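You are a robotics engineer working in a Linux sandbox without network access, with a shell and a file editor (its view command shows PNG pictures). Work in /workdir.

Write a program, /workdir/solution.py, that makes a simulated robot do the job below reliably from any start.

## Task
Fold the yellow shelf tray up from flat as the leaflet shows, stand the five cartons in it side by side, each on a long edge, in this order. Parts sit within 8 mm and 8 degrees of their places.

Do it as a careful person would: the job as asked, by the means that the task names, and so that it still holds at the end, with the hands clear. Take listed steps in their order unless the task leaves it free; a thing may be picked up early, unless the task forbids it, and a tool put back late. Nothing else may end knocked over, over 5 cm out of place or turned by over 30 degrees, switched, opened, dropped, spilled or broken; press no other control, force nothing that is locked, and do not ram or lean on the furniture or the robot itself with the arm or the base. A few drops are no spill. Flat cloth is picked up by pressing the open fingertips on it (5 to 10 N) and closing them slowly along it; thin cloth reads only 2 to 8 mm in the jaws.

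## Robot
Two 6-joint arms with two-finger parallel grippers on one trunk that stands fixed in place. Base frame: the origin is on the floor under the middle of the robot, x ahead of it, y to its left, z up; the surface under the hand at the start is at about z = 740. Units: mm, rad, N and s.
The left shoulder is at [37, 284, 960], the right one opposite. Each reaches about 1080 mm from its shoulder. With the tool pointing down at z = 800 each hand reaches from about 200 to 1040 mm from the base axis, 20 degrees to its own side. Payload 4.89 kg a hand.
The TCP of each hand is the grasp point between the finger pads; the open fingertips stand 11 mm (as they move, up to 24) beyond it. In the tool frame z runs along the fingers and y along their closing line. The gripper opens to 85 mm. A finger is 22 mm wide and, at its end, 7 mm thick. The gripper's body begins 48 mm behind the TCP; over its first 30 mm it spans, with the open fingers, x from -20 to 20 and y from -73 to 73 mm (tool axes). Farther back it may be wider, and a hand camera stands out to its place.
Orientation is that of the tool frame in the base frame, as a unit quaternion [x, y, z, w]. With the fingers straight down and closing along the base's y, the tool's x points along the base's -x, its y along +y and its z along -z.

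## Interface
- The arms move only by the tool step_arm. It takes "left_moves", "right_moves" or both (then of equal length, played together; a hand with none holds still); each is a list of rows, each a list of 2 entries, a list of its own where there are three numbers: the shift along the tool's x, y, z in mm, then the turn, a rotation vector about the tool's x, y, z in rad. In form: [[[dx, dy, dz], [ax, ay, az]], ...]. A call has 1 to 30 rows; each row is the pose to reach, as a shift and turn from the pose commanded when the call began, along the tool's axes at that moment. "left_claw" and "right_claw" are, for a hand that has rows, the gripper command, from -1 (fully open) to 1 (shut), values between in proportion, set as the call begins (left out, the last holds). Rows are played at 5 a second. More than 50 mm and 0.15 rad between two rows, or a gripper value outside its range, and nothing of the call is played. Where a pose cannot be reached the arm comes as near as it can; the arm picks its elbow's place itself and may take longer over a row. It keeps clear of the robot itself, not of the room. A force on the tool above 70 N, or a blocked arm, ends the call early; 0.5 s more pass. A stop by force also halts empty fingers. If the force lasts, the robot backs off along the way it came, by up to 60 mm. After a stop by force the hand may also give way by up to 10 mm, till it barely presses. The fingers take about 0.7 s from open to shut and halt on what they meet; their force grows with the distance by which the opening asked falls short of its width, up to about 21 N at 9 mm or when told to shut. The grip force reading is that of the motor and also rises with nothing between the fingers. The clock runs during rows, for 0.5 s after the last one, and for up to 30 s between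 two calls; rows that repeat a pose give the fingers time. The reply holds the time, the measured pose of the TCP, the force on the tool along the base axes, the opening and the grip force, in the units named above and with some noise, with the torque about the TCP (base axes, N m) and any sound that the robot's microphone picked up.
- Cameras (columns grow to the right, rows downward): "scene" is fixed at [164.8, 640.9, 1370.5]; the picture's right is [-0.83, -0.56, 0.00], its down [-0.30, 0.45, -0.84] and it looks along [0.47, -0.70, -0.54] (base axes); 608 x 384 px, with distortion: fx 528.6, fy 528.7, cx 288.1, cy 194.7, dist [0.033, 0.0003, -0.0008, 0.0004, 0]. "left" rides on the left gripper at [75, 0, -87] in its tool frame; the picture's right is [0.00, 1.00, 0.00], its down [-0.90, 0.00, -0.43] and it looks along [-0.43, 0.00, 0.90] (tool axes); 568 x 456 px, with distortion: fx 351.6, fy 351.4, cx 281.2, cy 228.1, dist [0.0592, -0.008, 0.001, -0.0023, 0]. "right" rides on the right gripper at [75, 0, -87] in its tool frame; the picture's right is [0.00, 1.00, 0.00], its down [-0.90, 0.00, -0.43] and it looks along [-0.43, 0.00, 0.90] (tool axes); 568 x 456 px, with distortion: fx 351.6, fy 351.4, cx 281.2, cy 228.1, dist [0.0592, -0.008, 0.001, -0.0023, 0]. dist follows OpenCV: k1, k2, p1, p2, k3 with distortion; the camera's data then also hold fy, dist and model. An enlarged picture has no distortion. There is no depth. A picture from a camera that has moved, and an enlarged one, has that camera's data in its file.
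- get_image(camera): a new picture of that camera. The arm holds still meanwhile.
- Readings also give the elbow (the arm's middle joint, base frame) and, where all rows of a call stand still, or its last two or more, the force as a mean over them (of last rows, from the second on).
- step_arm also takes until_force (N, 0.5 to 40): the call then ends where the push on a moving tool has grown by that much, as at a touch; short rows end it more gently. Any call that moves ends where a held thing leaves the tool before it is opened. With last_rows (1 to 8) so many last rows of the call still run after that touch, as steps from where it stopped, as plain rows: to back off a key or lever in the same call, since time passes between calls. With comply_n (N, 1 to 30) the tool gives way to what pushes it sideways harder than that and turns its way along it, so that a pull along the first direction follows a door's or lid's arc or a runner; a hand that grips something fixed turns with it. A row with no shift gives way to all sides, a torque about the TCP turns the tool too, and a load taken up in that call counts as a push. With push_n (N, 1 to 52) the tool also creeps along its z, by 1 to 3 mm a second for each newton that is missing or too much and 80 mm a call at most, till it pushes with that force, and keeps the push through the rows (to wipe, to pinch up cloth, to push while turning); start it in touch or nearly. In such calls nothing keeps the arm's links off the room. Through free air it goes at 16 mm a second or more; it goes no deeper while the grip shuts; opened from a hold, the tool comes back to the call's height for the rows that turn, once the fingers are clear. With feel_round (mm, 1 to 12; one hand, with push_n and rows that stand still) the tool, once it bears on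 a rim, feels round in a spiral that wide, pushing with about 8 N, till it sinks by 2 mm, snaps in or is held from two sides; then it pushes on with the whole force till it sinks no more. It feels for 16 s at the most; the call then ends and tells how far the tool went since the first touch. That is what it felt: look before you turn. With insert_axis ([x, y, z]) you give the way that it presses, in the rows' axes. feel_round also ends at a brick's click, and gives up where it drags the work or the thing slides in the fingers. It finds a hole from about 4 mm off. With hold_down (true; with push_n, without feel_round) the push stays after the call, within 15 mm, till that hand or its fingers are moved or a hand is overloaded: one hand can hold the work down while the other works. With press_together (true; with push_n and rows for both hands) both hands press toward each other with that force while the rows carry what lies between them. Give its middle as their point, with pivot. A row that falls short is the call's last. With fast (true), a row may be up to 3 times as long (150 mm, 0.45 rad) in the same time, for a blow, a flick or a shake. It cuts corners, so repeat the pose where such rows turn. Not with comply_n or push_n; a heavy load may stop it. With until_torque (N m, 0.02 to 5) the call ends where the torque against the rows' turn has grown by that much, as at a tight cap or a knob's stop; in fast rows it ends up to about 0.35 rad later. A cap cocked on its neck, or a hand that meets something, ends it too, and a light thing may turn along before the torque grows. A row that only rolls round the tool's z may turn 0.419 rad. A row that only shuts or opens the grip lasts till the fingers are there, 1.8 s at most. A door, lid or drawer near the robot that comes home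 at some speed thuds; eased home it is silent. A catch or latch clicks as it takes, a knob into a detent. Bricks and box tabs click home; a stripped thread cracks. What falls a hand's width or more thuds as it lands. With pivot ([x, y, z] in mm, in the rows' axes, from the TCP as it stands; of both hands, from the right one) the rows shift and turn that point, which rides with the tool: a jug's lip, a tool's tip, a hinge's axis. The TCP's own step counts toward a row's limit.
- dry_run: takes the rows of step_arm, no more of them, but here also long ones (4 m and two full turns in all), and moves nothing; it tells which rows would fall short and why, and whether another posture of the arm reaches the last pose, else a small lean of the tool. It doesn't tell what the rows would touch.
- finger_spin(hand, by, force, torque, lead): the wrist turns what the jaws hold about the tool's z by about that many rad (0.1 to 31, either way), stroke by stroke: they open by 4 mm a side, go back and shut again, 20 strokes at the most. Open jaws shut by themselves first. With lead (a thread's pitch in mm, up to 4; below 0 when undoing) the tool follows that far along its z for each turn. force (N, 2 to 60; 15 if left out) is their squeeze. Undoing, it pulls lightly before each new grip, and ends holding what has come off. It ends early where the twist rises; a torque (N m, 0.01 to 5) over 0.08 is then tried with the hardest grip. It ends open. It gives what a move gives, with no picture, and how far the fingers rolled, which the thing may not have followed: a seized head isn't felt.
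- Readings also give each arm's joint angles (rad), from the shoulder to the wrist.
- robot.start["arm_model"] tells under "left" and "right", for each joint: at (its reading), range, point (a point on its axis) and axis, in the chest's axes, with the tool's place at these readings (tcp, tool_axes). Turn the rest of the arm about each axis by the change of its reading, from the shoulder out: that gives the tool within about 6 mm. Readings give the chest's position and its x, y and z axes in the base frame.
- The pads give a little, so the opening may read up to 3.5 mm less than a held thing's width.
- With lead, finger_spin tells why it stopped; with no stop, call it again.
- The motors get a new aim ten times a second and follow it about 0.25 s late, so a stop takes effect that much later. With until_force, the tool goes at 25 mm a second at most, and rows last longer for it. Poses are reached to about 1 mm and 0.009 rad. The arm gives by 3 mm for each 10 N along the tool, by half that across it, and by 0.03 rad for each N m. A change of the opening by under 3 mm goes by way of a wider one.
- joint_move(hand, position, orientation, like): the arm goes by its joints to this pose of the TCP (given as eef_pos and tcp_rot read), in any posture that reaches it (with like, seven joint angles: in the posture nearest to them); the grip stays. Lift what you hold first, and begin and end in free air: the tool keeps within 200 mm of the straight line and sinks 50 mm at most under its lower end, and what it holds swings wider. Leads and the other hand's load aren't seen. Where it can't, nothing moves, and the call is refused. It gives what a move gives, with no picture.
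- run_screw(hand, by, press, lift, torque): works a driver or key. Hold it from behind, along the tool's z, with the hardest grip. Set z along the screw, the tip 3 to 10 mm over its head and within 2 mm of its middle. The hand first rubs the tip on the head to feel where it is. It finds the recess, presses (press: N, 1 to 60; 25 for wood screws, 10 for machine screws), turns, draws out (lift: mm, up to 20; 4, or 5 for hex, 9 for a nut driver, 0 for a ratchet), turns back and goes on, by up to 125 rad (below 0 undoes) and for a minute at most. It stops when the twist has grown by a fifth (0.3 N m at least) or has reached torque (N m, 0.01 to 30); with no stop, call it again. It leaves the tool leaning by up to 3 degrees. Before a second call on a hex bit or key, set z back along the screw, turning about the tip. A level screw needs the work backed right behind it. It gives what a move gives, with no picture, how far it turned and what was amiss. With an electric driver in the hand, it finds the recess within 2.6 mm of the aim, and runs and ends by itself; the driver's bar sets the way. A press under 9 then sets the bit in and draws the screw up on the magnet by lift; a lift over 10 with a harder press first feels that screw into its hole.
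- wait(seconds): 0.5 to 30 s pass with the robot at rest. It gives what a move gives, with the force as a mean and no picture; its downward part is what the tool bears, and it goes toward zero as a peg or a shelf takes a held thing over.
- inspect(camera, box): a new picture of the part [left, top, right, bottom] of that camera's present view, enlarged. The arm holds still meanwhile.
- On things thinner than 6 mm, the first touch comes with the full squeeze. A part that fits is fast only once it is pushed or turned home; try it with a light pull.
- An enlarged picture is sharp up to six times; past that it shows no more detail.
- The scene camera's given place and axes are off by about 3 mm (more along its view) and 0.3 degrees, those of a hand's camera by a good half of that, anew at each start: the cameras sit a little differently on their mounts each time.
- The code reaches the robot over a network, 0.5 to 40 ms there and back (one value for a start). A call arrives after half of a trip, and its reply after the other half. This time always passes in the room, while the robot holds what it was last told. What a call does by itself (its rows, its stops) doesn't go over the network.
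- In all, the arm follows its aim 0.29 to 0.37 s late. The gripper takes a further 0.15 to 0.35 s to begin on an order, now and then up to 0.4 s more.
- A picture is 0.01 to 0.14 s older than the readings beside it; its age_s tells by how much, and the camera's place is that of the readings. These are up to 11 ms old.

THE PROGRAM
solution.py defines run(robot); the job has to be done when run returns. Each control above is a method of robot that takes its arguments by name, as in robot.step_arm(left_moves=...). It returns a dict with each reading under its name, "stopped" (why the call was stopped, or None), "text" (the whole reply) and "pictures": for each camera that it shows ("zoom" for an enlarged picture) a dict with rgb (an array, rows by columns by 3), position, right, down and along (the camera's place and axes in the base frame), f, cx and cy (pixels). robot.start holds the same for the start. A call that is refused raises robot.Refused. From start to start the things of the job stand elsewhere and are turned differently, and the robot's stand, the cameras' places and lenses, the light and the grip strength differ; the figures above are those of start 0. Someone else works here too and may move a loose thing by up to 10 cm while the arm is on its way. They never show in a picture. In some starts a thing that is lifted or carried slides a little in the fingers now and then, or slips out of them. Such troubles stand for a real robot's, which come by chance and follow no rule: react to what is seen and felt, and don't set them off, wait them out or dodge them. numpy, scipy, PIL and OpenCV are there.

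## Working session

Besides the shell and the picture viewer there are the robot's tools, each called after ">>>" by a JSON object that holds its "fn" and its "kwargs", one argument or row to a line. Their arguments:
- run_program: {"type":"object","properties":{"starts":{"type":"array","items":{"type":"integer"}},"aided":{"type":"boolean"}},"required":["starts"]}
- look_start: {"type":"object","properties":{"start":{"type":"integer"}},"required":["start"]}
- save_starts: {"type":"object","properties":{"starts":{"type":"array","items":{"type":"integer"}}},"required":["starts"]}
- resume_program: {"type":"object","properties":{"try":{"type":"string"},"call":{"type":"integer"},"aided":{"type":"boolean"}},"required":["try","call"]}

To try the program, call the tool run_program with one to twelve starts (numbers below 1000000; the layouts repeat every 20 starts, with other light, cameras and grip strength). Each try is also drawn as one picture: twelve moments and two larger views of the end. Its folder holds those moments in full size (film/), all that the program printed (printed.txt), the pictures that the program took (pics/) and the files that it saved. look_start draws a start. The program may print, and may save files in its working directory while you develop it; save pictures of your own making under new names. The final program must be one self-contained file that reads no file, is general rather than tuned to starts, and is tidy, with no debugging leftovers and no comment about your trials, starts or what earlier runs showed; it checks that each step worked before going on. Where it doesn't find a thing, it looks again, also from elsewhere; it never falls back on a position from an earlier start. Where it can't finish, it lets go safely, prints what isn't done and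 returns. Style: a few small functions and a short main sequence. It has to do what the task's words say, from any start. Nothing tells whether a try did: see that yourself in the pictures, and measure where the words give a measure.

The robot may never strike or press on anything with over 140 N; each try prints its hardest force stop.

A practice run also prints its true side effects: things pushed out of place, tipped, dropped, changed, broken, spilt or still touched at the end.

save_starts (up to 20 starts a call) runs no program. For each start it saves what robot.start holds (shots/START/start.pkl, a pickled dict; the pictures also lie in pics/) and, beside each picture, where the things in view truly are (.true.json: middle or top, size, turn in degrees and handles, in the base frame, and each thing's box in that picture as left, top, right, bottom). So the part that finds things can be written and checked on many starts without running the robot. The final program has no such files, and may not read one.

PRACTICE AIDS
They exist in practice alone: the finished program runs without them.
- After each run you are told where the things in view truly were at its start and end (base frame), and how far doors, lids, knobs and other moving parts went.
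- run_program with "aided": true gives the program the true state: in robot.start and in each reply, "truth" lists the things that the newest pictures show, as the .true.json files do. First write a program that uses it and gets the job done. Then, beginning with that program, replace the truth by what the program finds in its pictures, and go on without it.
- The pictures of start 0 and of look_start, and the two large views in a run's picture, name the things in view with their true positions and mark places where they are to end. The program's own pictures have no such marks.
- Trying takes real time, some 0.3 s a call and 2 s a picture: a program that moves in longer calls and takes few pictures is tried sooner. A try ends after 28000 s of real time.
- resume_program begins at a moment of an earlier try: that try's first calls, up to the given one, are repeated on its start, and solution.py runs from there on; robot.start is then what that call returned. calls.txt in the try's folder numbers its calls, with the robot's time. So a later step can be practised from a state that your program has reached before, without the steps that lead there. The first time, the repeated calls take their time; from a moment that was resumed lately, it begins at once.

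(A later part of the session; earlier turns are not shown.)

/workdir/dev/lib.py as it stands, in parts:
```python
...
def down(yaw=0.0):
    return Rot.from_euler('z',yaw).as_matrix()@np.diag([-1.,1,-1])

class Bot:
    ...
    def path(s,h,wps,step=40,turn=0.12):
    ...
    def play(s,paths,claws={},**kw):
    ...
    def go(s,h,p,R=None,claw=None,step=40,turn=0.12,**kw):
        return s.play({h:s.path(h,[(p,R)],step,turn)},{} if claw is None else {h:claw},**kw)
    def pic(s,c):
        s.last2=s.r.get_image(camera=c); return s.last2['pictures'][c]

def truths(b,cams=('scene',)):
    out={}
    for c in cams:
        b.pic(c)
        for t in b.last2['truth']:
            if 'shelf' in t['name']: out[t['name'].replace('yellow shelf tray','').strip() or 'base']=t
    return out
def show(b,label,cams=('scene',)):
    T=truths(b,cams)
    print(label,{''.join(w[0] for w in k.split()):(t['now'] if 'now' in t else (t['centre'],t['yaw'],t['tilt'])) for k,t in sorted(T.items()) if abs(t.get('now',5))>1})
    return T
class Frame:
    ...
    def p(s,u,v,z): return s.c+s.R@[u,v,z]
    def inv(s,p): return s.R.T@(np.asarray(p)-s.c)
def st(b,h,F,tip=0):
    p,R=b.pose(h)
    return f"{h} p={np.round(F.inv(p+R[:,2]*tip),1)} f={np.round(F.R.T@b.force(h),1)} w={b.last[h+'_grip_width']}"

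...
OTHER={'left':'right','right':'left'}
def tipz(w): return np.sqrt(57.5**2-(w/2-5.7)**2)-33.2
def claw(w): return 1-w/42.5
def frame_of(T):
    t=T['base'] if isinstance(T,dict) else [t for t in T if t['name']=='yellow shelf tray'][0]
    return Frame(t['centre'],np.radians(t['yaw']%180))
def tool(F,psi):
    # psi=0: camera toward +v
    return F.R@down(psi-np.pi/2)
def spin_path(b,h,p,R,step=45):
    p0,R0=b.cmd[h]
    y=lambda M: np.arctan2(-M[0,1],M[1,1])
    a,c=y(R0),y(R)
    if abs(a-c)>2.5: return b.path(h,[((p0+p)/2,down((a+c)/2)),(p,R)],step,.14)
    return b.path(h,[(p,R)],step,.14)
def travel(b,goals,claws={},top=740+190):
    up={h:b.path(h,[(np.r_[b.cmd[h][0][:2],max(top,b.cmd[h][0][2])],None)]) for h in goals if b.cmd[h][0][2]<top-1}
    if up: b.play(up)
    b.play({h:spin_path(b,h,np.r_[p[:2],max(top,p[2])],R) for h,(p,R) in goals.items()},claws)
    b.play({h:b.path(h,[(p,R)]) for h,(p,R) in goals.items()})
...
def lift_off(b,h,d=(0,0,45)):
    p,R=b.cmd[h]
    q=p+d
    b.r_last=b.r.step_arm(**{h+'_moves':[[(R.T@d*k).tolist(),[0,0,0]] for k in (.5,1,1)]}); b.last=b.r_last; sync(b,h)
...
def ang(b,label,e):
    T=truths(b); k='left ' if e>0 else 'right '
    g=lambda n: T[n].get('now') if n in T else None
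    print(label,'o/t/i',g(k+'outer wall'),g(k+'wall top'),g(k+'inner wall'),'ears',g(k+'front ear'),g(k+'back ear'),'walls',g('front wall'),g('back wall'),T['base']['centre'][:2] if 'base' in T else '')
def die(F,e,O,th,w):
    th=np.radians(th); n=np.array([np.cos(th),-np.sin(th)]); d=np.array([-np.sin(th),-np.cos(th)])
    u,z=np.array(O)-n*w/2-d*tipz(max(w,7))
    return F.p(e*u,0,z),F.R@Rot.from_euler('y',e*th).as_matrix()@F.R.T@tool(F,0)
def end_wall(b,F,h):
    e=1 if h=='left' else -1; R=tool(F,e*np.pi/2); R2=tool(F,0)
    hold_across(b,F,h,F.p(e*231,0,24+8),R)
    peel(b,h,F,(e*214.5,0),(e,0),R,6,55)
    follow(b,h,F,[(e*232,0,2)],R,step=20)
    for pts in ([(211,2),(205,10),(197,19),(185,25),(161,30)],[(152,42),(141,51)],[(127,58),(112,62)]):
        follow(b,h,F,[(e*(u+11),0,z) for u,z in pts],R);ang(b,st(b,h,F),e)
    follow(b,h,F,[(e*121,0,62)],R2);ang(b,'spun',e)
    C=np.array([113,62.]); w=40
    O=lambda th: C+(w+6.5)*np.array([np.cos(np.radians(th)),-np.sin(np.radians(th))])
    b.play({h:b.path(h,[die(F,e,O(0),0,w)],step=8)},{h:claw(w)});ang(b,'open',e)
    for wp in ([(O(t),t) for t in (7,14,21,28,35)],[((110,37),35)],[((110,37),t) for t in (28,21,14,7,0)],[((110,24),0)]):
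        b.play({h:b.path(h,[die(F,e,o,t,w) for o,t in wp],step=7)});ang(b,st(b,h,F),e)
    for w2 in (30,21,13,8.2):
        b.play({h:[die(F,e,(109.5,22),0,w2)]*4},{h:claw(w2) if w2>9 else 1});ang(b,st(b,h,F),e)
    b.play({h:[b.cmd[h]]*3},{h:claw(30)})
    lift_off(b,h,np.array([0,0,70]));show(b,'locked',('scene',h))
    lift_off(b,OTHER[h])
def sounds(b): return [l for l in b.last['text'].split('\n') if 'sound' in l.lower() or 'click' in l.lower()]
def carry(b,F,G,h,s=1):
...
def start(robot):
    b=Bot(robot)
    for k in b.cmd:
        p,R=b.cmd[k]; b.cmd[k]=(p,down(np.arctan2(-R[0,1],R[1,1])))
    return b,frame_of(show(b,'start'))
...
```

>>> {"fn": "resume_program", "kwargs": {
  "try": "018_start7",
  "call": 122,
  "aided": true
}}

```text
start 7: the program ran to its end; ended at 278 s after 25 calls; force stops 0; side effects: none; picture: runs/021_start7/film.png
truly, at the start (base frame, mm): yellow shelf tray middle [706.0, -24.0, 741.0], turned -91.0 degrees; sealed battery carton middle [794.0, 347.0, 800.0], turned -8.0 degrees; sealed battery carton middle [786.0, 292.0, 800.0], turned -8.0 degrees; sealed battery carton middle [779.0, 236.0, 800.0], turned -8.0 degrees; sealed battery carton middle [663.0, -314.0, 800.0], turned -35.0 degrees; sealed battery carton middle [631.0, -360.0, 800.0], turned -35.0 degrees; carton comb middle [647.0, -337.0, 755.0], turned -125.0 degrees; yellow shelf tray right inner wall middle [701.0, -214.0, 741.0], turned to -0.0 degrees (shut 90.0, open 0.0); yellow shelf tray right wall top middle [702.0, -186.0, 741.0], turned to -0.0 degrees (shut 90.0, open 0.0); yellow shelf tray right outer wall middle [703.0, -158.0, 741.0], turned to 0.0 degrees (shut 90.0, open 0.0); yellow shelf tray right front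 ear middle [623.0, -151.0, 741.0], turned to 0.0 degrees (shut 90.0, open 0.0); yellow shelf tray right back ear middle [782.0, -155.0, 741.0], turned to 0.0 degrees (shut 90.0, open 0.0); yellow shelf tray left front ear middle [629.0, 107.0, 741.0], turned to -0.0 degrees (shut 90.0, open 0.0); yellow shelf tray left inner wall middle [710.0, 166.0, 741.0], turned to -0.0 degrees (shut 90.0, open 0.0); yellow shelf tray left wall top middle [709.0, 139.0, 741.0], turned to -0.0 degrees (shut 90.0, open 0.0); carton comb middle [786.0, 292.0, 755.0], turned -98.0 degrees
truly, at the end (base frame, mm): yellow shelf tray middle [604.0, 96.0, 741.0], turned -92.0 degrees; sealed battery carton middle [789.0, 325.0, 800.0], turned -25.0 degrees; sealed battery carton middle [768.0, 273.0, 800.0], turned -24.0 degrees; sealed battery carton middle [663.0, -314.0, 800.0], turned -35.0 degrees; sealed battery carton middle [631.0, -360.0, 800.0], turned -35.0 degrees; yellow shelf tray right wall top middle [600.0, -10.0, 793.0], turned to 88.8 degrees (shut 90.0, open 0.0); yellow shelf tray right inner wall middle [600.0, -7.0, 768.0], turned to 90.4 degrees (shut 90.0, open 0.0); yellow shelf tray right outer wall middle [600.0, -12.0, 767.0], turned to 89.5 degrees (shut 90.0, open 0.0); yellow shelf tray right back ear middle [633.0, -11.0, 767.0], turned to 89.5 degrees (shut 90.0, open 0.0); yellow shelf tray right front ear middle [569.0, -8.0, 766.0], turned to 89.5 degrees (shut 90.0, open 0.0); yellow shelf tray front wall middle [549.0, 98.0, 767.0], turned to 89.1 degrees (shut 90.0, open 0.0); yellow shelf tray back wall middle [661.0, 94.0, 767.0], turned to 86.3 degrees (shut 90.0, open 0.0); yellow shelf tray left front ear middle [577.0, 201.0, 766.0],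 turned to 93.9 degrees (shut 90.0, open 0.0); yellow shelf tray left outer wall middle [609.0, 230.0, 741.0], turned to 0.5 degrees (shut 90.0, open 0.0); yellow shelf tray left inner wall middle [611.0, 286.0, 743.0], turned to 1.0 degrees (shut 90.0, open 0.0); carton comb middle [789.0, 327.0, 755.0], turned -115.0 degrees
truly, parts that move: yellow shelf tray right inner wall turns from 90 (shut) to 0 (open) degrees: -0 at the start, -0 to 107.2 on the way, 90.4 at the end; yellow shelf tray right wall top turns from 90 (shut) to 0 (open) degrees: -0 at the start, -0 to 103.5 on the way, 88.8 at the end; yellow shelf tray right outer wall turns from 90 (shut) to 0 (open) degrees: 0 at the start, 0 to 90.6 on the way, 89.5 at the end; yellow shelf tray right front ear turns from 90 (shut) to 0 (open) degrees: 0 at the start, 0 to 95.4 on the way, 89.5 at the end; yellow shelf tray right back ear turns from 90 (shut) to 0 (open) degrees: 0 at the start, 0 to 93.7 on the way, 89.5 at the end; yellow shelf tray left front ear turns from 90 (shut) to 0 (open) degrees: -0 at the start, -0 to 93.9 on the way, 93.9 at the end; yellow shelf tray left inner wall turns from 90 (shut) to 0 (open) degrees: -0 at the start, -0 to 1 on the way, 1 at the end; yellow shelf tray left wall top turns from 90 (shut) to 0 (open) degrees: -0 at the start, -0 to -0 on the way, -0 at the end
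start {'bw': 86.3, 'b': ([604.0, 96.0, 741.0], -92.0, 0), 'fw': 89.2, 'lbe': 86.9, 'lfe': 93.9, 'rbe': 90.2, 'rfe': 90.9, 'riw': 49.0, 'row': 90.5, 'rwt': 103.5}
right p=[-98.4  -0.9  33.5] f=[ 1.4 -1.2  3.2] w=21.4 o/t/i 90.5 103.4 56.9 ears 90.5 90.0 walls 89.2 86.3 [604.0, 96.0]
right p=[-102.4   -0.9   34.2] f=[-0.2  0.6  6.8] w=13.2 o/t/i 89.1 80.1 91.2 ears 89.5 89.4 walls 89.1 86.3 [604.0, 96.0]
right p=[-105.8   -1.    34.1] f=[-2.5 -0.8  5.2] w=6.3 o/t/i 89.8 73.1 107.2 ears 89.5 89.5 walls 89.1 86.3 [604.0, 96.0]
right p=[-105.7   -1.1   33.3] f=[-1.7  2.6 10.7] w=6.3 o/t/i 89.7 84.2 96.3 ears 89.5 89.5 walls 89.1 86.3 [604.0, 96.0]
open o/t/i 89.5 84.5 94.7 ears 89.5 89.4 walls 89.1 86.3 [604.0, 96.0]
up o/t/i 89.5 84.5 94.7 ears 89.5 89.4 walls 89.1 86.3 [604.0, 96.0]
NOTE heard: click, click
right p=[-99.9  -0.2  76.9] f=[ 0.5  0.2 10.1] w=0.0 o/t/i 90.5 88.8 90.4 ears 90.0 90.0 walls 89.1 86.3 [604.0, 96.0]
rest o/t/i 89.5 88.8 90.4 ears 89.5 89.5 walls 89.1 86.3 [604.0, 96.0]
```

```bash
cd /workdir; tail -3 runs/021_start7/calls.txt | tr '\n' ';'
python - <<'EOF'
s=open('dev/lib.py').read()
a=s.index('    for w2 in (30,21,13,8.2)'); c=s.index('def sounds')
s=s[:a]+'''    for w2,z in ((30,22),(21,12),(13,12),(6,12)):
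        b.play({h:b.path(h,[die(F,e,(109.5 if w2>6 else 108.5,z),0,w2)],step=3)},{h:claw(w2) if w2>9 else 1});ang(b,st(b,h,F),e)
    b.play({h:[b.cmd[h]]*10},push_n=22);ang(b,st(b,h,F),e)
    b.play({h:[b.cmd[h]]*3},{h:claw(22)})
    lift_off(b,h,np.array([0,0,60]))
    b.go(h,F.p(e*102,0,24+60),R2,claw=1)
    b.go(h,F.p(e*102,0,24+48),step=2.5,until_force=3)
    b.play({h:[b.cmd[h]]*6},push_n=10);ang(b,st(b,h,F),e)
    lift_off(b,h)
    lift_off(b,OTHER[h])
'''+s[c:]
s+='''
def things(b,cams,name):
    out={}
    for c in cams:
        b.pic(c)
        for t in b.last2['truth']:
            if t['name']==name: out[tuple(t['centre'])]=t
    return list(out.values())
def put_carton(b,h,t,k,depth=18):
    e=1 if h=='left' else -1
    C=Frame(t['centre'],np.radians((t['yaw']+90)%180-90)); R=tool(C,np.pi/2)
    z=115-depth+tipz(21)
    travel(b,{h:(C.p(0,0,z),R)},{h:claw(42)},top=740+190)
    b.play({h:[b.cmd[h]]*4},{h:1}); print('grip',st(b,h,C))
    b.go(h,C.p(0,0,z+35),step=12);b.go(h,C.p(0,0,z+135));b.play({h:[b.cmd[h]]*4});print('weight',b.last[h+'_mean force'])
    F=frame_of(truths(b,('scene',h,OTHER[h]))); R=tool(F,np.pi/2)
    v=-54.2+10.5+21.2*k; H=109-depth+tipz(21)
    b.play({h:spin_path(b,h,F.p(0,v+5,H+135),R,30)})
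    b.go(h,F.p(0,v+5,H+60))
    if k==4: b.go(h,F.p(0,v,H+60),step=2)
    ok=b.go(h,F.p(0,v+(5 if k<4 else 0),H+depth+4),step=5,until_force=4);print(k,'down',ok,st(b,h,F))
    b.go(h,F.p(0,v-1.5,H+depth+4),step=2);print('side',st(b,h,F))
    b.go(h,F.p(0,v,H+(depth+4 if k else 1.6)),step=4)
    b.play({h:[b.cmd[h]]*5},{h:claw(25)})
    b.go(h,b.cmd[h][0]+[0,0,60])
    F=frame_of(truths(b,('scene',h)))
    print('tray',F.c,[(np.round(F.inv(t['centre']),1).tolist(),t['yaw'],t['tilt']) for t in things(b,(h,),'sealed battery carton') if np.linalg.norm(F.inv(t['centre'])[:2])<80])
'''
open('dev/lib.py','w').write(s)
EOF
cat > dev/e9.py <<'EOF'
def run(robot):
    b,F=start(robot)
    travel(b,{'right':(F.p(-150,0,200),tool(F,-np.pi/2))})
    end_wall(b,F,'left')
    park={'left':(np.array([600,330,1040.]),down()),'right':(np.array([560,-330,1040.]),down())}
    travel(b,park,{'left':-1,'right':-1})
    T=sorted(things(b,('scene','left','right'),'sealed battery carton'),key=lambda t:(t['centre'][1]<0,abs(t['centre'][1])))
    print(len(T))
    for k,t in enumerate(T):
        h='left' if t['centre'][1]>0 else 'right'
        put_carton(b,h,t,k)
        if k in (2,4): travel(b,{h:park[h]})
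    show(b,'end')
EOF
cat dev/lib.py dev/coll.py dev/e9.py > solution.py
```

```text
145 278.3 s step_arm;146 278.3 s get_image;147 278.4 s inspect;
```

>>> {"fn": "resume_program", "kwargs": {
  "try": "021_start7",
  "call": 145,
  "aided": true
}}

```text
start 7: the program ran to its end; ended at 486 s after 161 calls; force stops 0; side effects: none; picture: runs/022_start7/film.png
truly, at the start (base frame, mm): yellow shelf tray middle [706.0, -24.0, 741.0], turned -91.0 degrees; sealed battery carton middle [794.0, 347.0, 800.0], turned -8.0 degrees; sealed battery carton middle [786.0, 292.0, 800.0], turned -8.0 degrees; sealed battery carton middle [779.0, 236.0, 800.0], turned -8.0 degrees; sealed battery carton middle [663.0, -314.0, 800.0], turned -35.0 degrees; sealed battery carton middle [631.0, -360.0, 800.0], turned -35.0 degrees; carton comb middle [647.0, -337.0, 755.0], turned -125.0 degrees; yellow shelf tray right inner wall middle [701.0, -214.0, 741.0], turned to -0.0 degrees (shut 90.0, open 0.0); yellow shelf tray right wall top middle [702.0, -186.0, 741.0], turned to -0.0 degrees (shut 90.0, open 0.0); yellow shelf tray right outer wall middle [703.0, -158.0, 741.0], turned to 0.0 degrees (shut 90.0, open 0.0); yellow shelf tray right front ear middle [623.0, -151.0, 741.0], turned to 0.0 degrees (shut 90.0, open 0.0); yellow shelf tray right back ear middle [782.0, -155.0, 741.0], turned to 0.0 degrees (shut 90.0, open 0.0); yellow shelf tray left front ear middle [629.0, 107.0, 741.0], turned to -0.0 degrees (shut 90.0, open 0.0); yellow shelf tray left inner wall middle [710.0, 166.0, 741.0], turned to -0.0 degrees (shut 90.0, open 0.0); yellow shelf tray left wall top middle [709.0, 139.0, 741.0], turned to -0.0 degrees (shut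 90.0, open 0.0); carton comb middle [786.0, 292.0, 755.0], turned -98.0 degrees
truly, at the end (base frame, mm): yellow shelf tray middle [613.0, 97.0, 741.0], turned -92.0 degrees; sealed battery carton middle [615.0, 95.0, 796.0], turned 88.0 degrees; sealed battery carton middle [636.0, 96.0, 796.0], turned 88.0 degrees; sealed battery carton middle [657.0, 96.0, 796.0], turned 88.0 degrees; sealed battery carton middle [593.0, 96.0, 796.0], turned 88.0 degrees; sealed battery carton middle [571.0, 98.0, 796.0], turned 88.0 degrees; yellow shelf tray left wall top middle [617.0, 203.0, 793.0], turned to 89.6 degrees (shut 90.0, open 0.0); carton comb middle [647.0, -337.0, 755.0], turned -125.0 degrees; yellow shelf tray left outer wall middle [617.0, 205.0, 767.0], turned to 89.4 degrees (shut 90.0, open 0.0); carton comb middle [789.0, 327.0, 755.0], turned -115.0 degrees; yellow shelf tray front wall middle [558.0, 99.0, 767.0], turned to 88.6 degrees (shut 90.0, open 0.0); yellow shelf tray back wall middle [670.0, 95.0, 767.0], turned to 86.3 degrees (shut 90.0, open 0.0); yellow shelf tray right wall top middle [610.0, -9.0, 793.0], turned to 88.8 degrees (shut 90.0, open 0.0); yellow shelf tray right outer wall middle [610.0, -11.0, 767.0], turned to 89.4 degrees (shut 90.0, open 0.0); black plug middle [616.0, -651.0, 746.0], turned 179.0 degrees; yellow plug middle [676.0, -652.0, 746.0], turned 179.0 degrees
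truly, parts that move: yellow shelf tray right inner wall turns from 90 (shut) to 0 (open) degrees: -0 at the start, -0 to 107.2 on the way, 90.4 at the end; yellow shelf tray right wall top turns from 90 (shut) to 0 (open) degrees: -0 at the start, -0 to 103.5 on the way, 88.8 at the end; yellow shelf tray right outer wall turns from 90 (shut) to 0 (open) degrees: 0 at the start, 0 to 90.5 on the way, 89.4 at the end; yellow shelf tray right front ear turns from 90 (shut) to 0 (open) degrees: 0 at the start, 0 to 90.9 on the way, 89.5 at the end; yellow shelf tray right back ear turns from 90 (shut) to 0 (open) degrees: 0 at the start, 0 to 0 on the way, 0 at the end; yellow shelf tray left front ear turns from 90 (shut) to 0 (open) degrees: -0 at the start, -0 to 93.9 on the way, 89.5 at the end; yellow shelf tray left inner wall turns from 90 (shut) to 0 (open) degrees: -0 at the start, -0.2 to 95.4 on the way, 89.6 at the end; yellow shelf tray left wall top turns from 90 (shut) to 0 (open) degrees: -0 at the start, -0 to 103.5 on the way, 89.6 at the end
.1 86.3 [605.0, 97.0]
STOPPED stopped in row 4 (left hand): the held thing left the tool; the commanded pose is now the measured one
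left p=[98.8  1.1 42.3] f=[-1.4  0.6 -0.3] w=24.0 o/t/i 90.4 102.4 51.2 ears 91.7 89.9 walls 89.1 86.3 [605.0, 97.0]
left p=[102.3   0.2  42.3] f=[-9.   3.6 11.6] w=15.8 o/t/i 89.2 97.3 66.7 ears 89.5 89.4 walls 89.1 86.3 [605.0, 97.0]
left p=[106.7  -0.1  42.3] f=[-4.2  1.6  8.7] w=6.3 o/t/i 89.5 85.1 95.4 ears 89.5 89.5 walls 88.6 86.3 [605.0, 97.0]
left p=[106.8  -0.1  42.2] f=[-4.3  4.8 21. ] w=6.3 o/t/i 89.5 85.8 94.8 ears 89.5 89.5 walls 88.6 86.3 [605.0, 97.0]
NOTE heard: click, click
left p=[101.5   1.4  76.6] f=[-0.   3.4 11.4] w=0.0 o/t/i 89.8 89.6 89.6 ears 89.8 89.5 walls 88.6 86.3 [605.0, 97.0]
5
grip left p=[ -0.2   1.5 123. ] f=[-0.5 -0.9  0.8] w=20.9
weight [0.03, 0.14, -0.71]
0 down True left p=[  0.7 -38.8 136.6] f=[ 0.1  0.  -0.9] w=20.5
side left p=[  0.8 -45.2 136.8] f=[-0.4 -0.7 -0.9] w=20.5
tray [609.  97. 740.] [([0.5, -43.0, 56.0], 88.0, 0)]
grip left p=[ -0.2   1.4 122.4] f=[-0.  -0.4  0.2] w=20.8
weight [0.2, -0.16, -0.71]
1 down True left p=[ -0.4 -17.9 136.7] f=[ 0.1  0.1 -0.6] w=20.5
side left p=[  0.2 -24.3 136.8] f=[ 0.7  1.2 -1.4] w=20.5
tray [612.  97. 740.] [([-0.2, -22.0, 56.0], 88.0, 0), ([0.5, -43.0, 56.0], 88.0, 0)]
grip left p=[  2.1   1.2 121.3] f=[-0.2 -0.7 -0.6] w=20.7
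weight [-0.09, -0.03, -0.7]
2 down True left p=[  0.8   3.9 137.2] f=[-0.2 -0.2 -1.1] w=20.4
side left p=[  0.6  -3.1 137.8] f=[ 0.2  1.6 -0.2] w=20.4
tray [613.  97. 740.] [([-1.9, -2.1, 56.0], 88.0, 0), ([-0.2, -23.0, 56.0], 88.0, 0), ([0.5, -44.0, 56.0], 88.0, 0)]
grip right p=[  1.9  -1.2 119.5] f=[-0.6  0.7 -0.6] w=20.2
weight [0.22, 0.07, -0.84]
3 down True right p=[ -1.1  24.1 136.7] f=[-0.9 -0.1 -0.5] w=20.2
side right p=[ -0.6  18.2 137.5] f=[ 0.7 -0.2 -1.1] w=20.2
tray [613.  97. 740.] [([-1.9, -2.1, 56.0], 88.0, 0), ([-0.2, -23.0, 56.0], 88.0, 0), ([0.5, -44.0, 56.0], 88.0, 0), ([-1.7, 20.0, 56.0], 88.0, 0)]
grip right p=[  2.1  -1.4 119.4] f=[ 0.1 -0.7  0. ] w=20.4
weight [0.05, 0.04, -0.9]
4 down True right p=[ -0.3  41.2 137.2] f=[ 0.6 -0.2 -0.1] w=20.4
side right p=[ -0.6  39.5 137. ] f=[-0.2  0.2 -0.6] w=20.4
tray [613.  97. 740.] [([-1.9, -2.1, 56.0], 88.0, 0), ([-0.2, -23.0, 56.0], 88.0, 0), ([0.5, -44.0, 56.0], 88.0, 0), ([-1.7, 20.0, 56.0], 88.0, 0), ([-0.5, 42.0, 56.0], 88.0, 0)]
end {'bw': 86.3, 'b': ([613.0, 97.0, 741.0], -92.0, 0), 'fw': 88.6, 'low': 89.4, 'lwt': 89.6, 'row': 89.4, 'rwt': 88.8}
```

View /workdir/runs/022_start7/film.png

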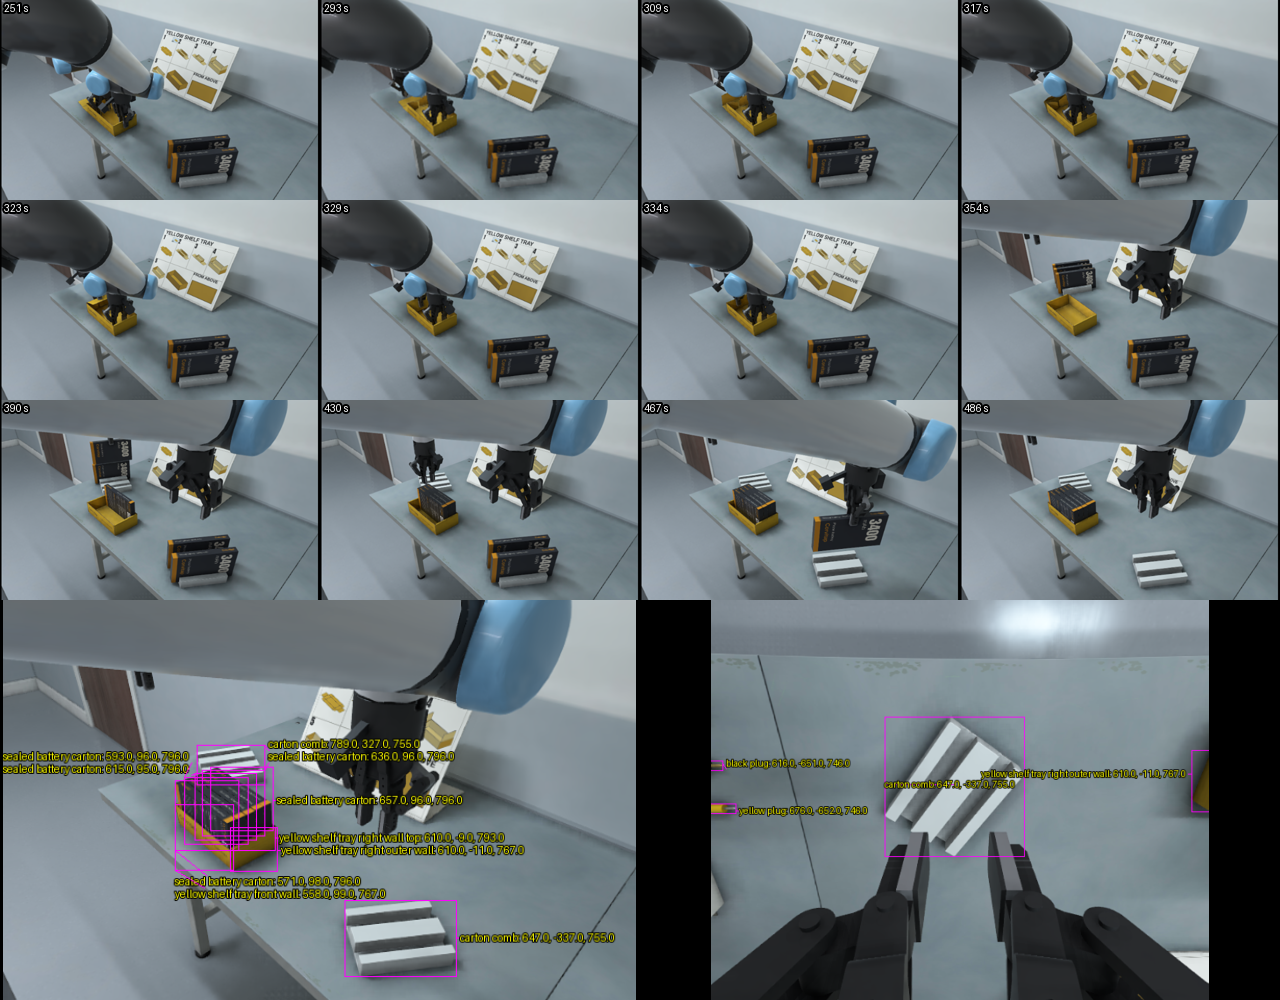

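```bash
cd /workdir; cut -c1-200 runs/022_start7/printed.txt | head -20
```

```text
start {'bw': 86.3, 'b': ([604.0, 96.0, 741.0], -92.0, 0), 'fw': 89.1, 'lbe': 86.9, 'lfe': 93.9, 'rfe': 89.5, 'riw': 90.4, 'row': 89.5, 'rwt': 88.8}
left p=[225.9   2.2  24.7] f=[6.1 0.6 0.8] w=0.1 right p=[-63.4  -0.5  24.2] f=[-7.1  5.6 30.7] w=36.7
left p=[211.2   2.7  66. ] f=[3.3 0.8 1. ] w=0.1
 {'bw': 86.3, 'b': ([604.0, 96.0, 741.0], -92.0, 0), 'fw': 89.1, 'lbe': 86.9, 'lfe': 93.9, 'liw': 14.8, 'low': 7.7, 'lwt': 22.1, 'rfe': 89.5, 'riw': 90.4, 'row': 89.5, 'rwt': 88.8}
rest {'bw': 86.3, 'b': ([605.0, 96.0, 741.0], -92.0, 0), 'fw': 89.1, 'lbe': 86.9, 'lfe': 93.9, 'lwt': 7.6, 'rfe': 89.5, 'riw': 90.4, 'row': 89.4, 'rwt': 88.8}
left p=[172.5  -0.3  55.6] f=[ 2.2 -0.9  0.1] w=0.1 o/t/i 9.0 61.0 21.9 ears 93.9 86.8 walls 89.1 86.3 [605.0, 96.0]
left p=[152.2  -0.2  76.8] f=[ 1.3 -0.6  0.5] w=0.1 o/t/i 36.4 63.8 18.6 ears 93.9 86.8 walls 89.1 86.3 [605.0, 96.0]
left p=[123.8   0.9  87.5] f=[ 0.1 -1.3  1.4] w=0.1 o/t/i 64.9 None 17.2 ears 93.9 86.8 walls 89.1 86.3 [605.0, 96.0]
spun o/t/i 62.5 None 16.4 ears 93.9 86.8 walls 89.1 86.3 [605.0, 96.0]
open o/t/i 63.8 None 16.7 ears 93.9 86.9 walls 89.1 86.3 [605.0, 96.0]
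left p=[148.6   0.9  67. ] f=[ 0.6 -0.3  1.4] w=39.7 o/t/i 64.3 None 16.3 ears 93.9 86.9 walls 89.1 86.3 [605.0, 97.0]
left p=[107.3   1.1  68.5] f=[ 1.3 -0.4  2.1] w=39.7 o/t/i 90.5 None 16.0 ears 93.9 90.1 walls 89.1 86.3 [605.0, 97.0]
left p=[89.9  0.2 61.6] f=[ 0.5 -0.9  0.6] w=39.7 o/t/i 90.3 93.8 18.1 ears 93.9 89.8 walls 89.1 86.3 [605.0, 97.0]
left p=[90.2 -0.3 48.7] f=[-0.1  0.3  0.9] w=39.7 o/t/i 90.5 103.1 23.7 ears 93.7 90.1 walls 89.1 86.3 [605.0, 97.0]
left p=[94.9  0.7 47. ] f=[-0.8 -0.5  0.9] w=29.9 o/t/i 90.5 103.5 35.6 ears 92.7 90.0 walls 89.1 86.3 [605.0, 97.0]
STOPPED stopped in row 4 (left hand): the held thing left the tool; the commanded pose is now the measured one
left p=[98.8  1.1 42.3] f=[-1.4  0.6 -0.3] w=24.0 o/t/i 90.4 102.4 51.2 ears 91.7 89.9 walls 89.1 86.3 [605.0, 97.0]
left p=[102.3   0.2  42.3] f=[-9.   3.6 11.6] w=15.8 o/t/i 89.2 97.3 66.7 ears 89.5 89.4 walls 89.1 86.3 [605.0, 97.0]
left p=[106.7  -0.1  42.3] f=[-4.2  1.6  8.7] w=6.3 o/t/i 89.5 85.1 95.4 ears 89.5 89.5 walls 88.6 86.3 [605.0, 97.0]
left p=[106.8  -0.1  42.2] f=[-4.3  4.8 21. ] w=6.3 o/t/i 89.5 85.8 94.8 ears 89.5 89.5 walls 88.6 86.3 [605.0, 97.0]
```

```bash
cd /workdir; python - <<'EOF'
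import cv2,glob
fs=sorted(glob.glob('runs/016_start7/pics/*scene.png')); print([f[-13:-10] for f in fs])
fs=[fs[0],fs[3],fs[6],fs[9],fs[-1]]+['runs/017_start7/pics/%s_scene.png'%k for k in ('099','100','109','120','156')]
ims=[]
for f in fs:
    a=cv2.imread(f)[60:230,130:310]; a=cv2.resize(a,None,fx=1.4,fy=1.4); cv2.putText(a,f[5:8]+' '+f[-13:-10],(3,14),0,.5,(0,0,255),1); ims.append(a)
cv2.imwrite('dev/o.png',cv2.vconcat([cv2.hconcat(ims[:5]),cv2.hconcat(ims[5:])]))
EOF
```

```text
['000', '011', '014', '018', '023', '035', '039', '043', '048', '095', '106', '109', '112', '114', '116', '119', '121', '123', '125', '127', '129', '131', '133', '136', '142']
```

View /workdir/dev/o.png

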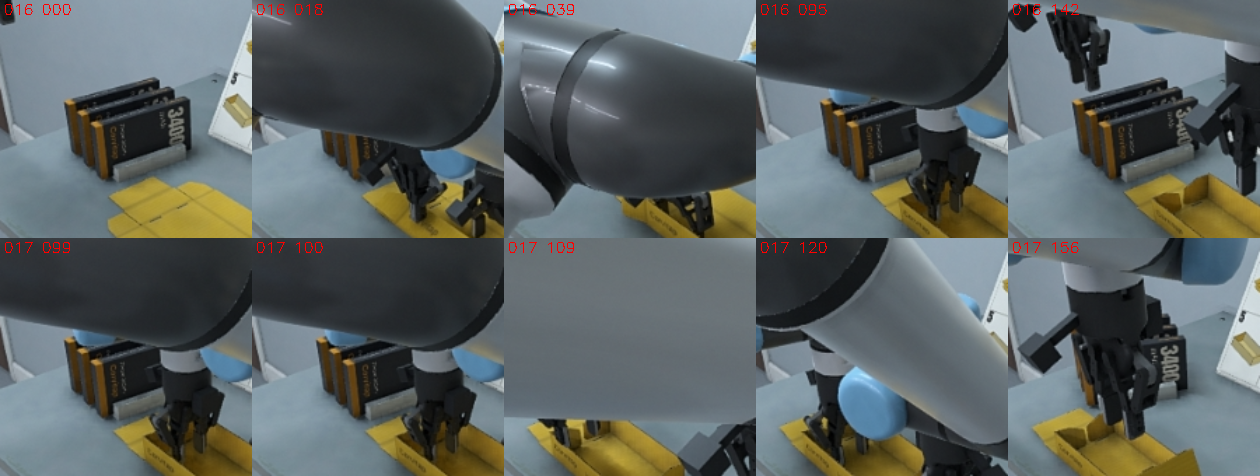

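```bash
cd /workdir; python - <<'EOF'
import cv2
rows=[]
for r in range(4):
    ims=[]
    for s in range(r*5,r*5+5):
        a=cv2.resize(cv2.imread(f'shots/{s}/pics/000_left.png'),(300,240)); cv2.putText(a,str(s),(3,14),0,.5,(0,0,255),2); ims.append(a)
    rows.append(cv2.hconcat(ims))
cv2.imwrite('dev/o.png',cv2.vconcat(rows))
EOF
```

```text
(no output)
```

View /workdir/dev/o.png

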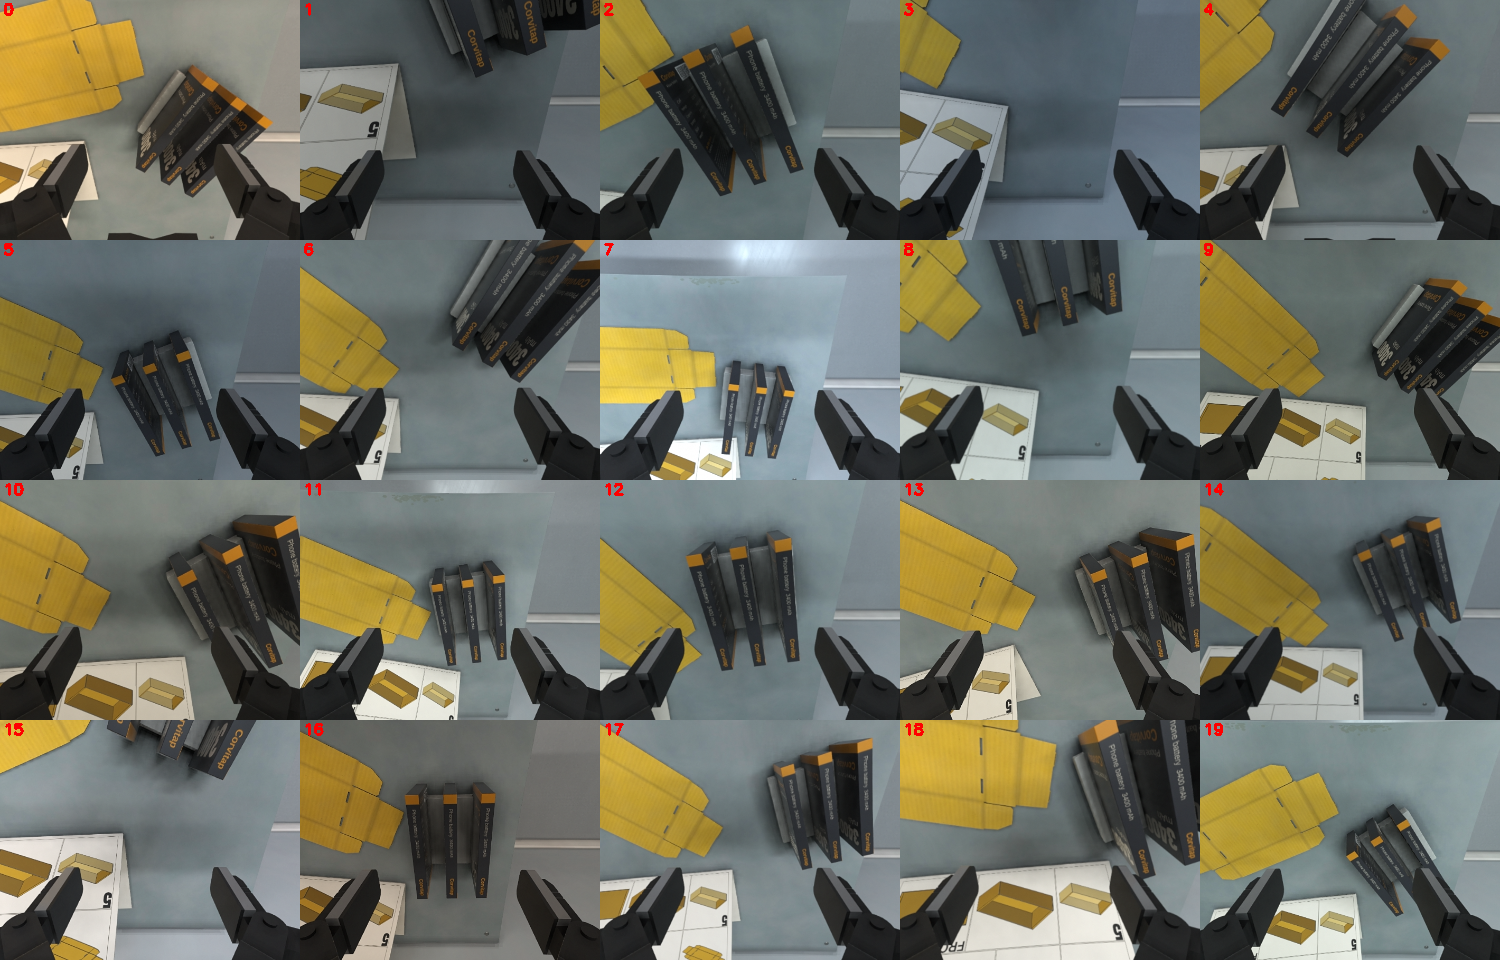

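```bash
cd /workdir; cat > dev/lay.py <<'EOF'
import json,pickle,numpy as np,cv2
def layout(s):
    th={}
    for c in ['scene','left','right']:
        for t in json.load(open(f'/workdir/shots/{s}/pics/000_{c}.true.json'))['things']:
            th[(t['name'],tuple(t['centre']))]=t
    T=list(th.values())
    tray=[t for t in T if t['name']=='yellow shelf tray'][0]
    return (tray['centre'][0],tray['centre'][1],np.radians(tray['yaw']%180)),[(t['centre'][0],t['centre'][1],np.radians(t['yaw'])) for t in T if t['name']=='sealed battery carton']
def proj(c,P):
    d=P-c['position']; q=np.stack([d@c['right'],d@c['down'],d@c['along']],-1)
    x=q[...,:2]/q[...,2:]; k=c.get('dist',[0]*5); r=(x**2).sum(-1,keepdims=True)
    return x*(1+k[0]*r+k[1]*r*r)*c['f']+[c['cx'],c['cy']]
if __name__=='__main__':
    X,Y=np.meshgrid(np.arange(250,1150,3.),np.arange(-700,700,3.),indexing='ij'); P=np.stack([X,Y,0*X+740],-1); rows=[];out={}
    for s in range(20):
        d=pickle.load(open(f'/workdir/shots/{s}/start.pkl','rb')); M=np.zeros(X.shape,np.uint8); V=np.zeros(X.shape+(3,),np.uint8)
        tr,cs=layout(s)
        for h in ('left','right'):
            c=d['pictures'][h]; m=proj(c,P).astype('f'); im=cv2.remap(c['rgb'],m,None,1)
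            t=np.median(c['rgb'][:270].min(2)[(c['rgb'][:270,:,2]>=c['rgb'][:270,:,0]*.9)&(c['rgb'][:270].max(2)>50)])
            M|=(im.min(2)>1.35*t)&(X>tr[0]+60)&(abs(Y-tr[1])<330); V=np.where(im.max(2,keepdims=True)>V.max(2,keepdims=True),im,V)
        M=cv2.morphologyEx(cv2.morphologyEx(M,cv2.MORPH_CLOSE,np.ones((3,3))),cv2.MORPH_OPEN,np.ones((5,5)))
        n,L,S,_=cv2.connectedComponentsWithStats(M); K=np.isin(L,[i for i in range(1,n) if S[i,4]>400])
        best=None
        if K.any():
            js=np.where(K.any(0))[0]; fx=X[K.argmax(0)[js],0]; fy=Y[0,js]
            best=max(((np.abs(fx-a*fy-np.percentile(fx-a*fy,2))<4).sum(),a,np.percentile(fx-a*fy,2)) for a in np.arange(-.35,.35,.01))
            cv2.line(V,(0,int((best[2]-700*best[1]-250)/3)),(466,int((best[2]+700*best[1]-250)/3)),(255,0,0),2); out[s]=best[1:]
        rows.append(cv2.resize(V[::-1,::-1,::-1],(300,193)))
    json.dump(out,open('/workdir/dev/leaf.json','w'))
    cv2.imwrite('/workdir/dev/o.png',cv2.vconcat([cv2.hconcat(rows[i:i+5]) for i in range(0,20,5)]))
EOF
python dev/lay.py; python -c "
import pickle;d=pickle.load(open('shots/0/start.pkl','rb'));print({k:(v if k!='rgb' else v.shape) for k,v in d['pictures']['left'].items()})"
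```

```text
{'position': array([ 509.4,  194.3, 1118.2]), 'right': array([-5.e-04,  1.e+00,  9.e-04]), 'down': array([0.9027, 0.    , 0.4303]), 'along': array([ 0.4303,  0.001 , -0.9027]), 'f': 351.6, 'cx': 281.2, 'cy': 228.1, 'fy': 351.4, 'dist': array([ 0.0592, -0.008 ,  0.001 , -0.0023,  0.    ]), 'model': 'radial', 'age_s': 0.042, 'rgb': (456, 568, 3)}
```

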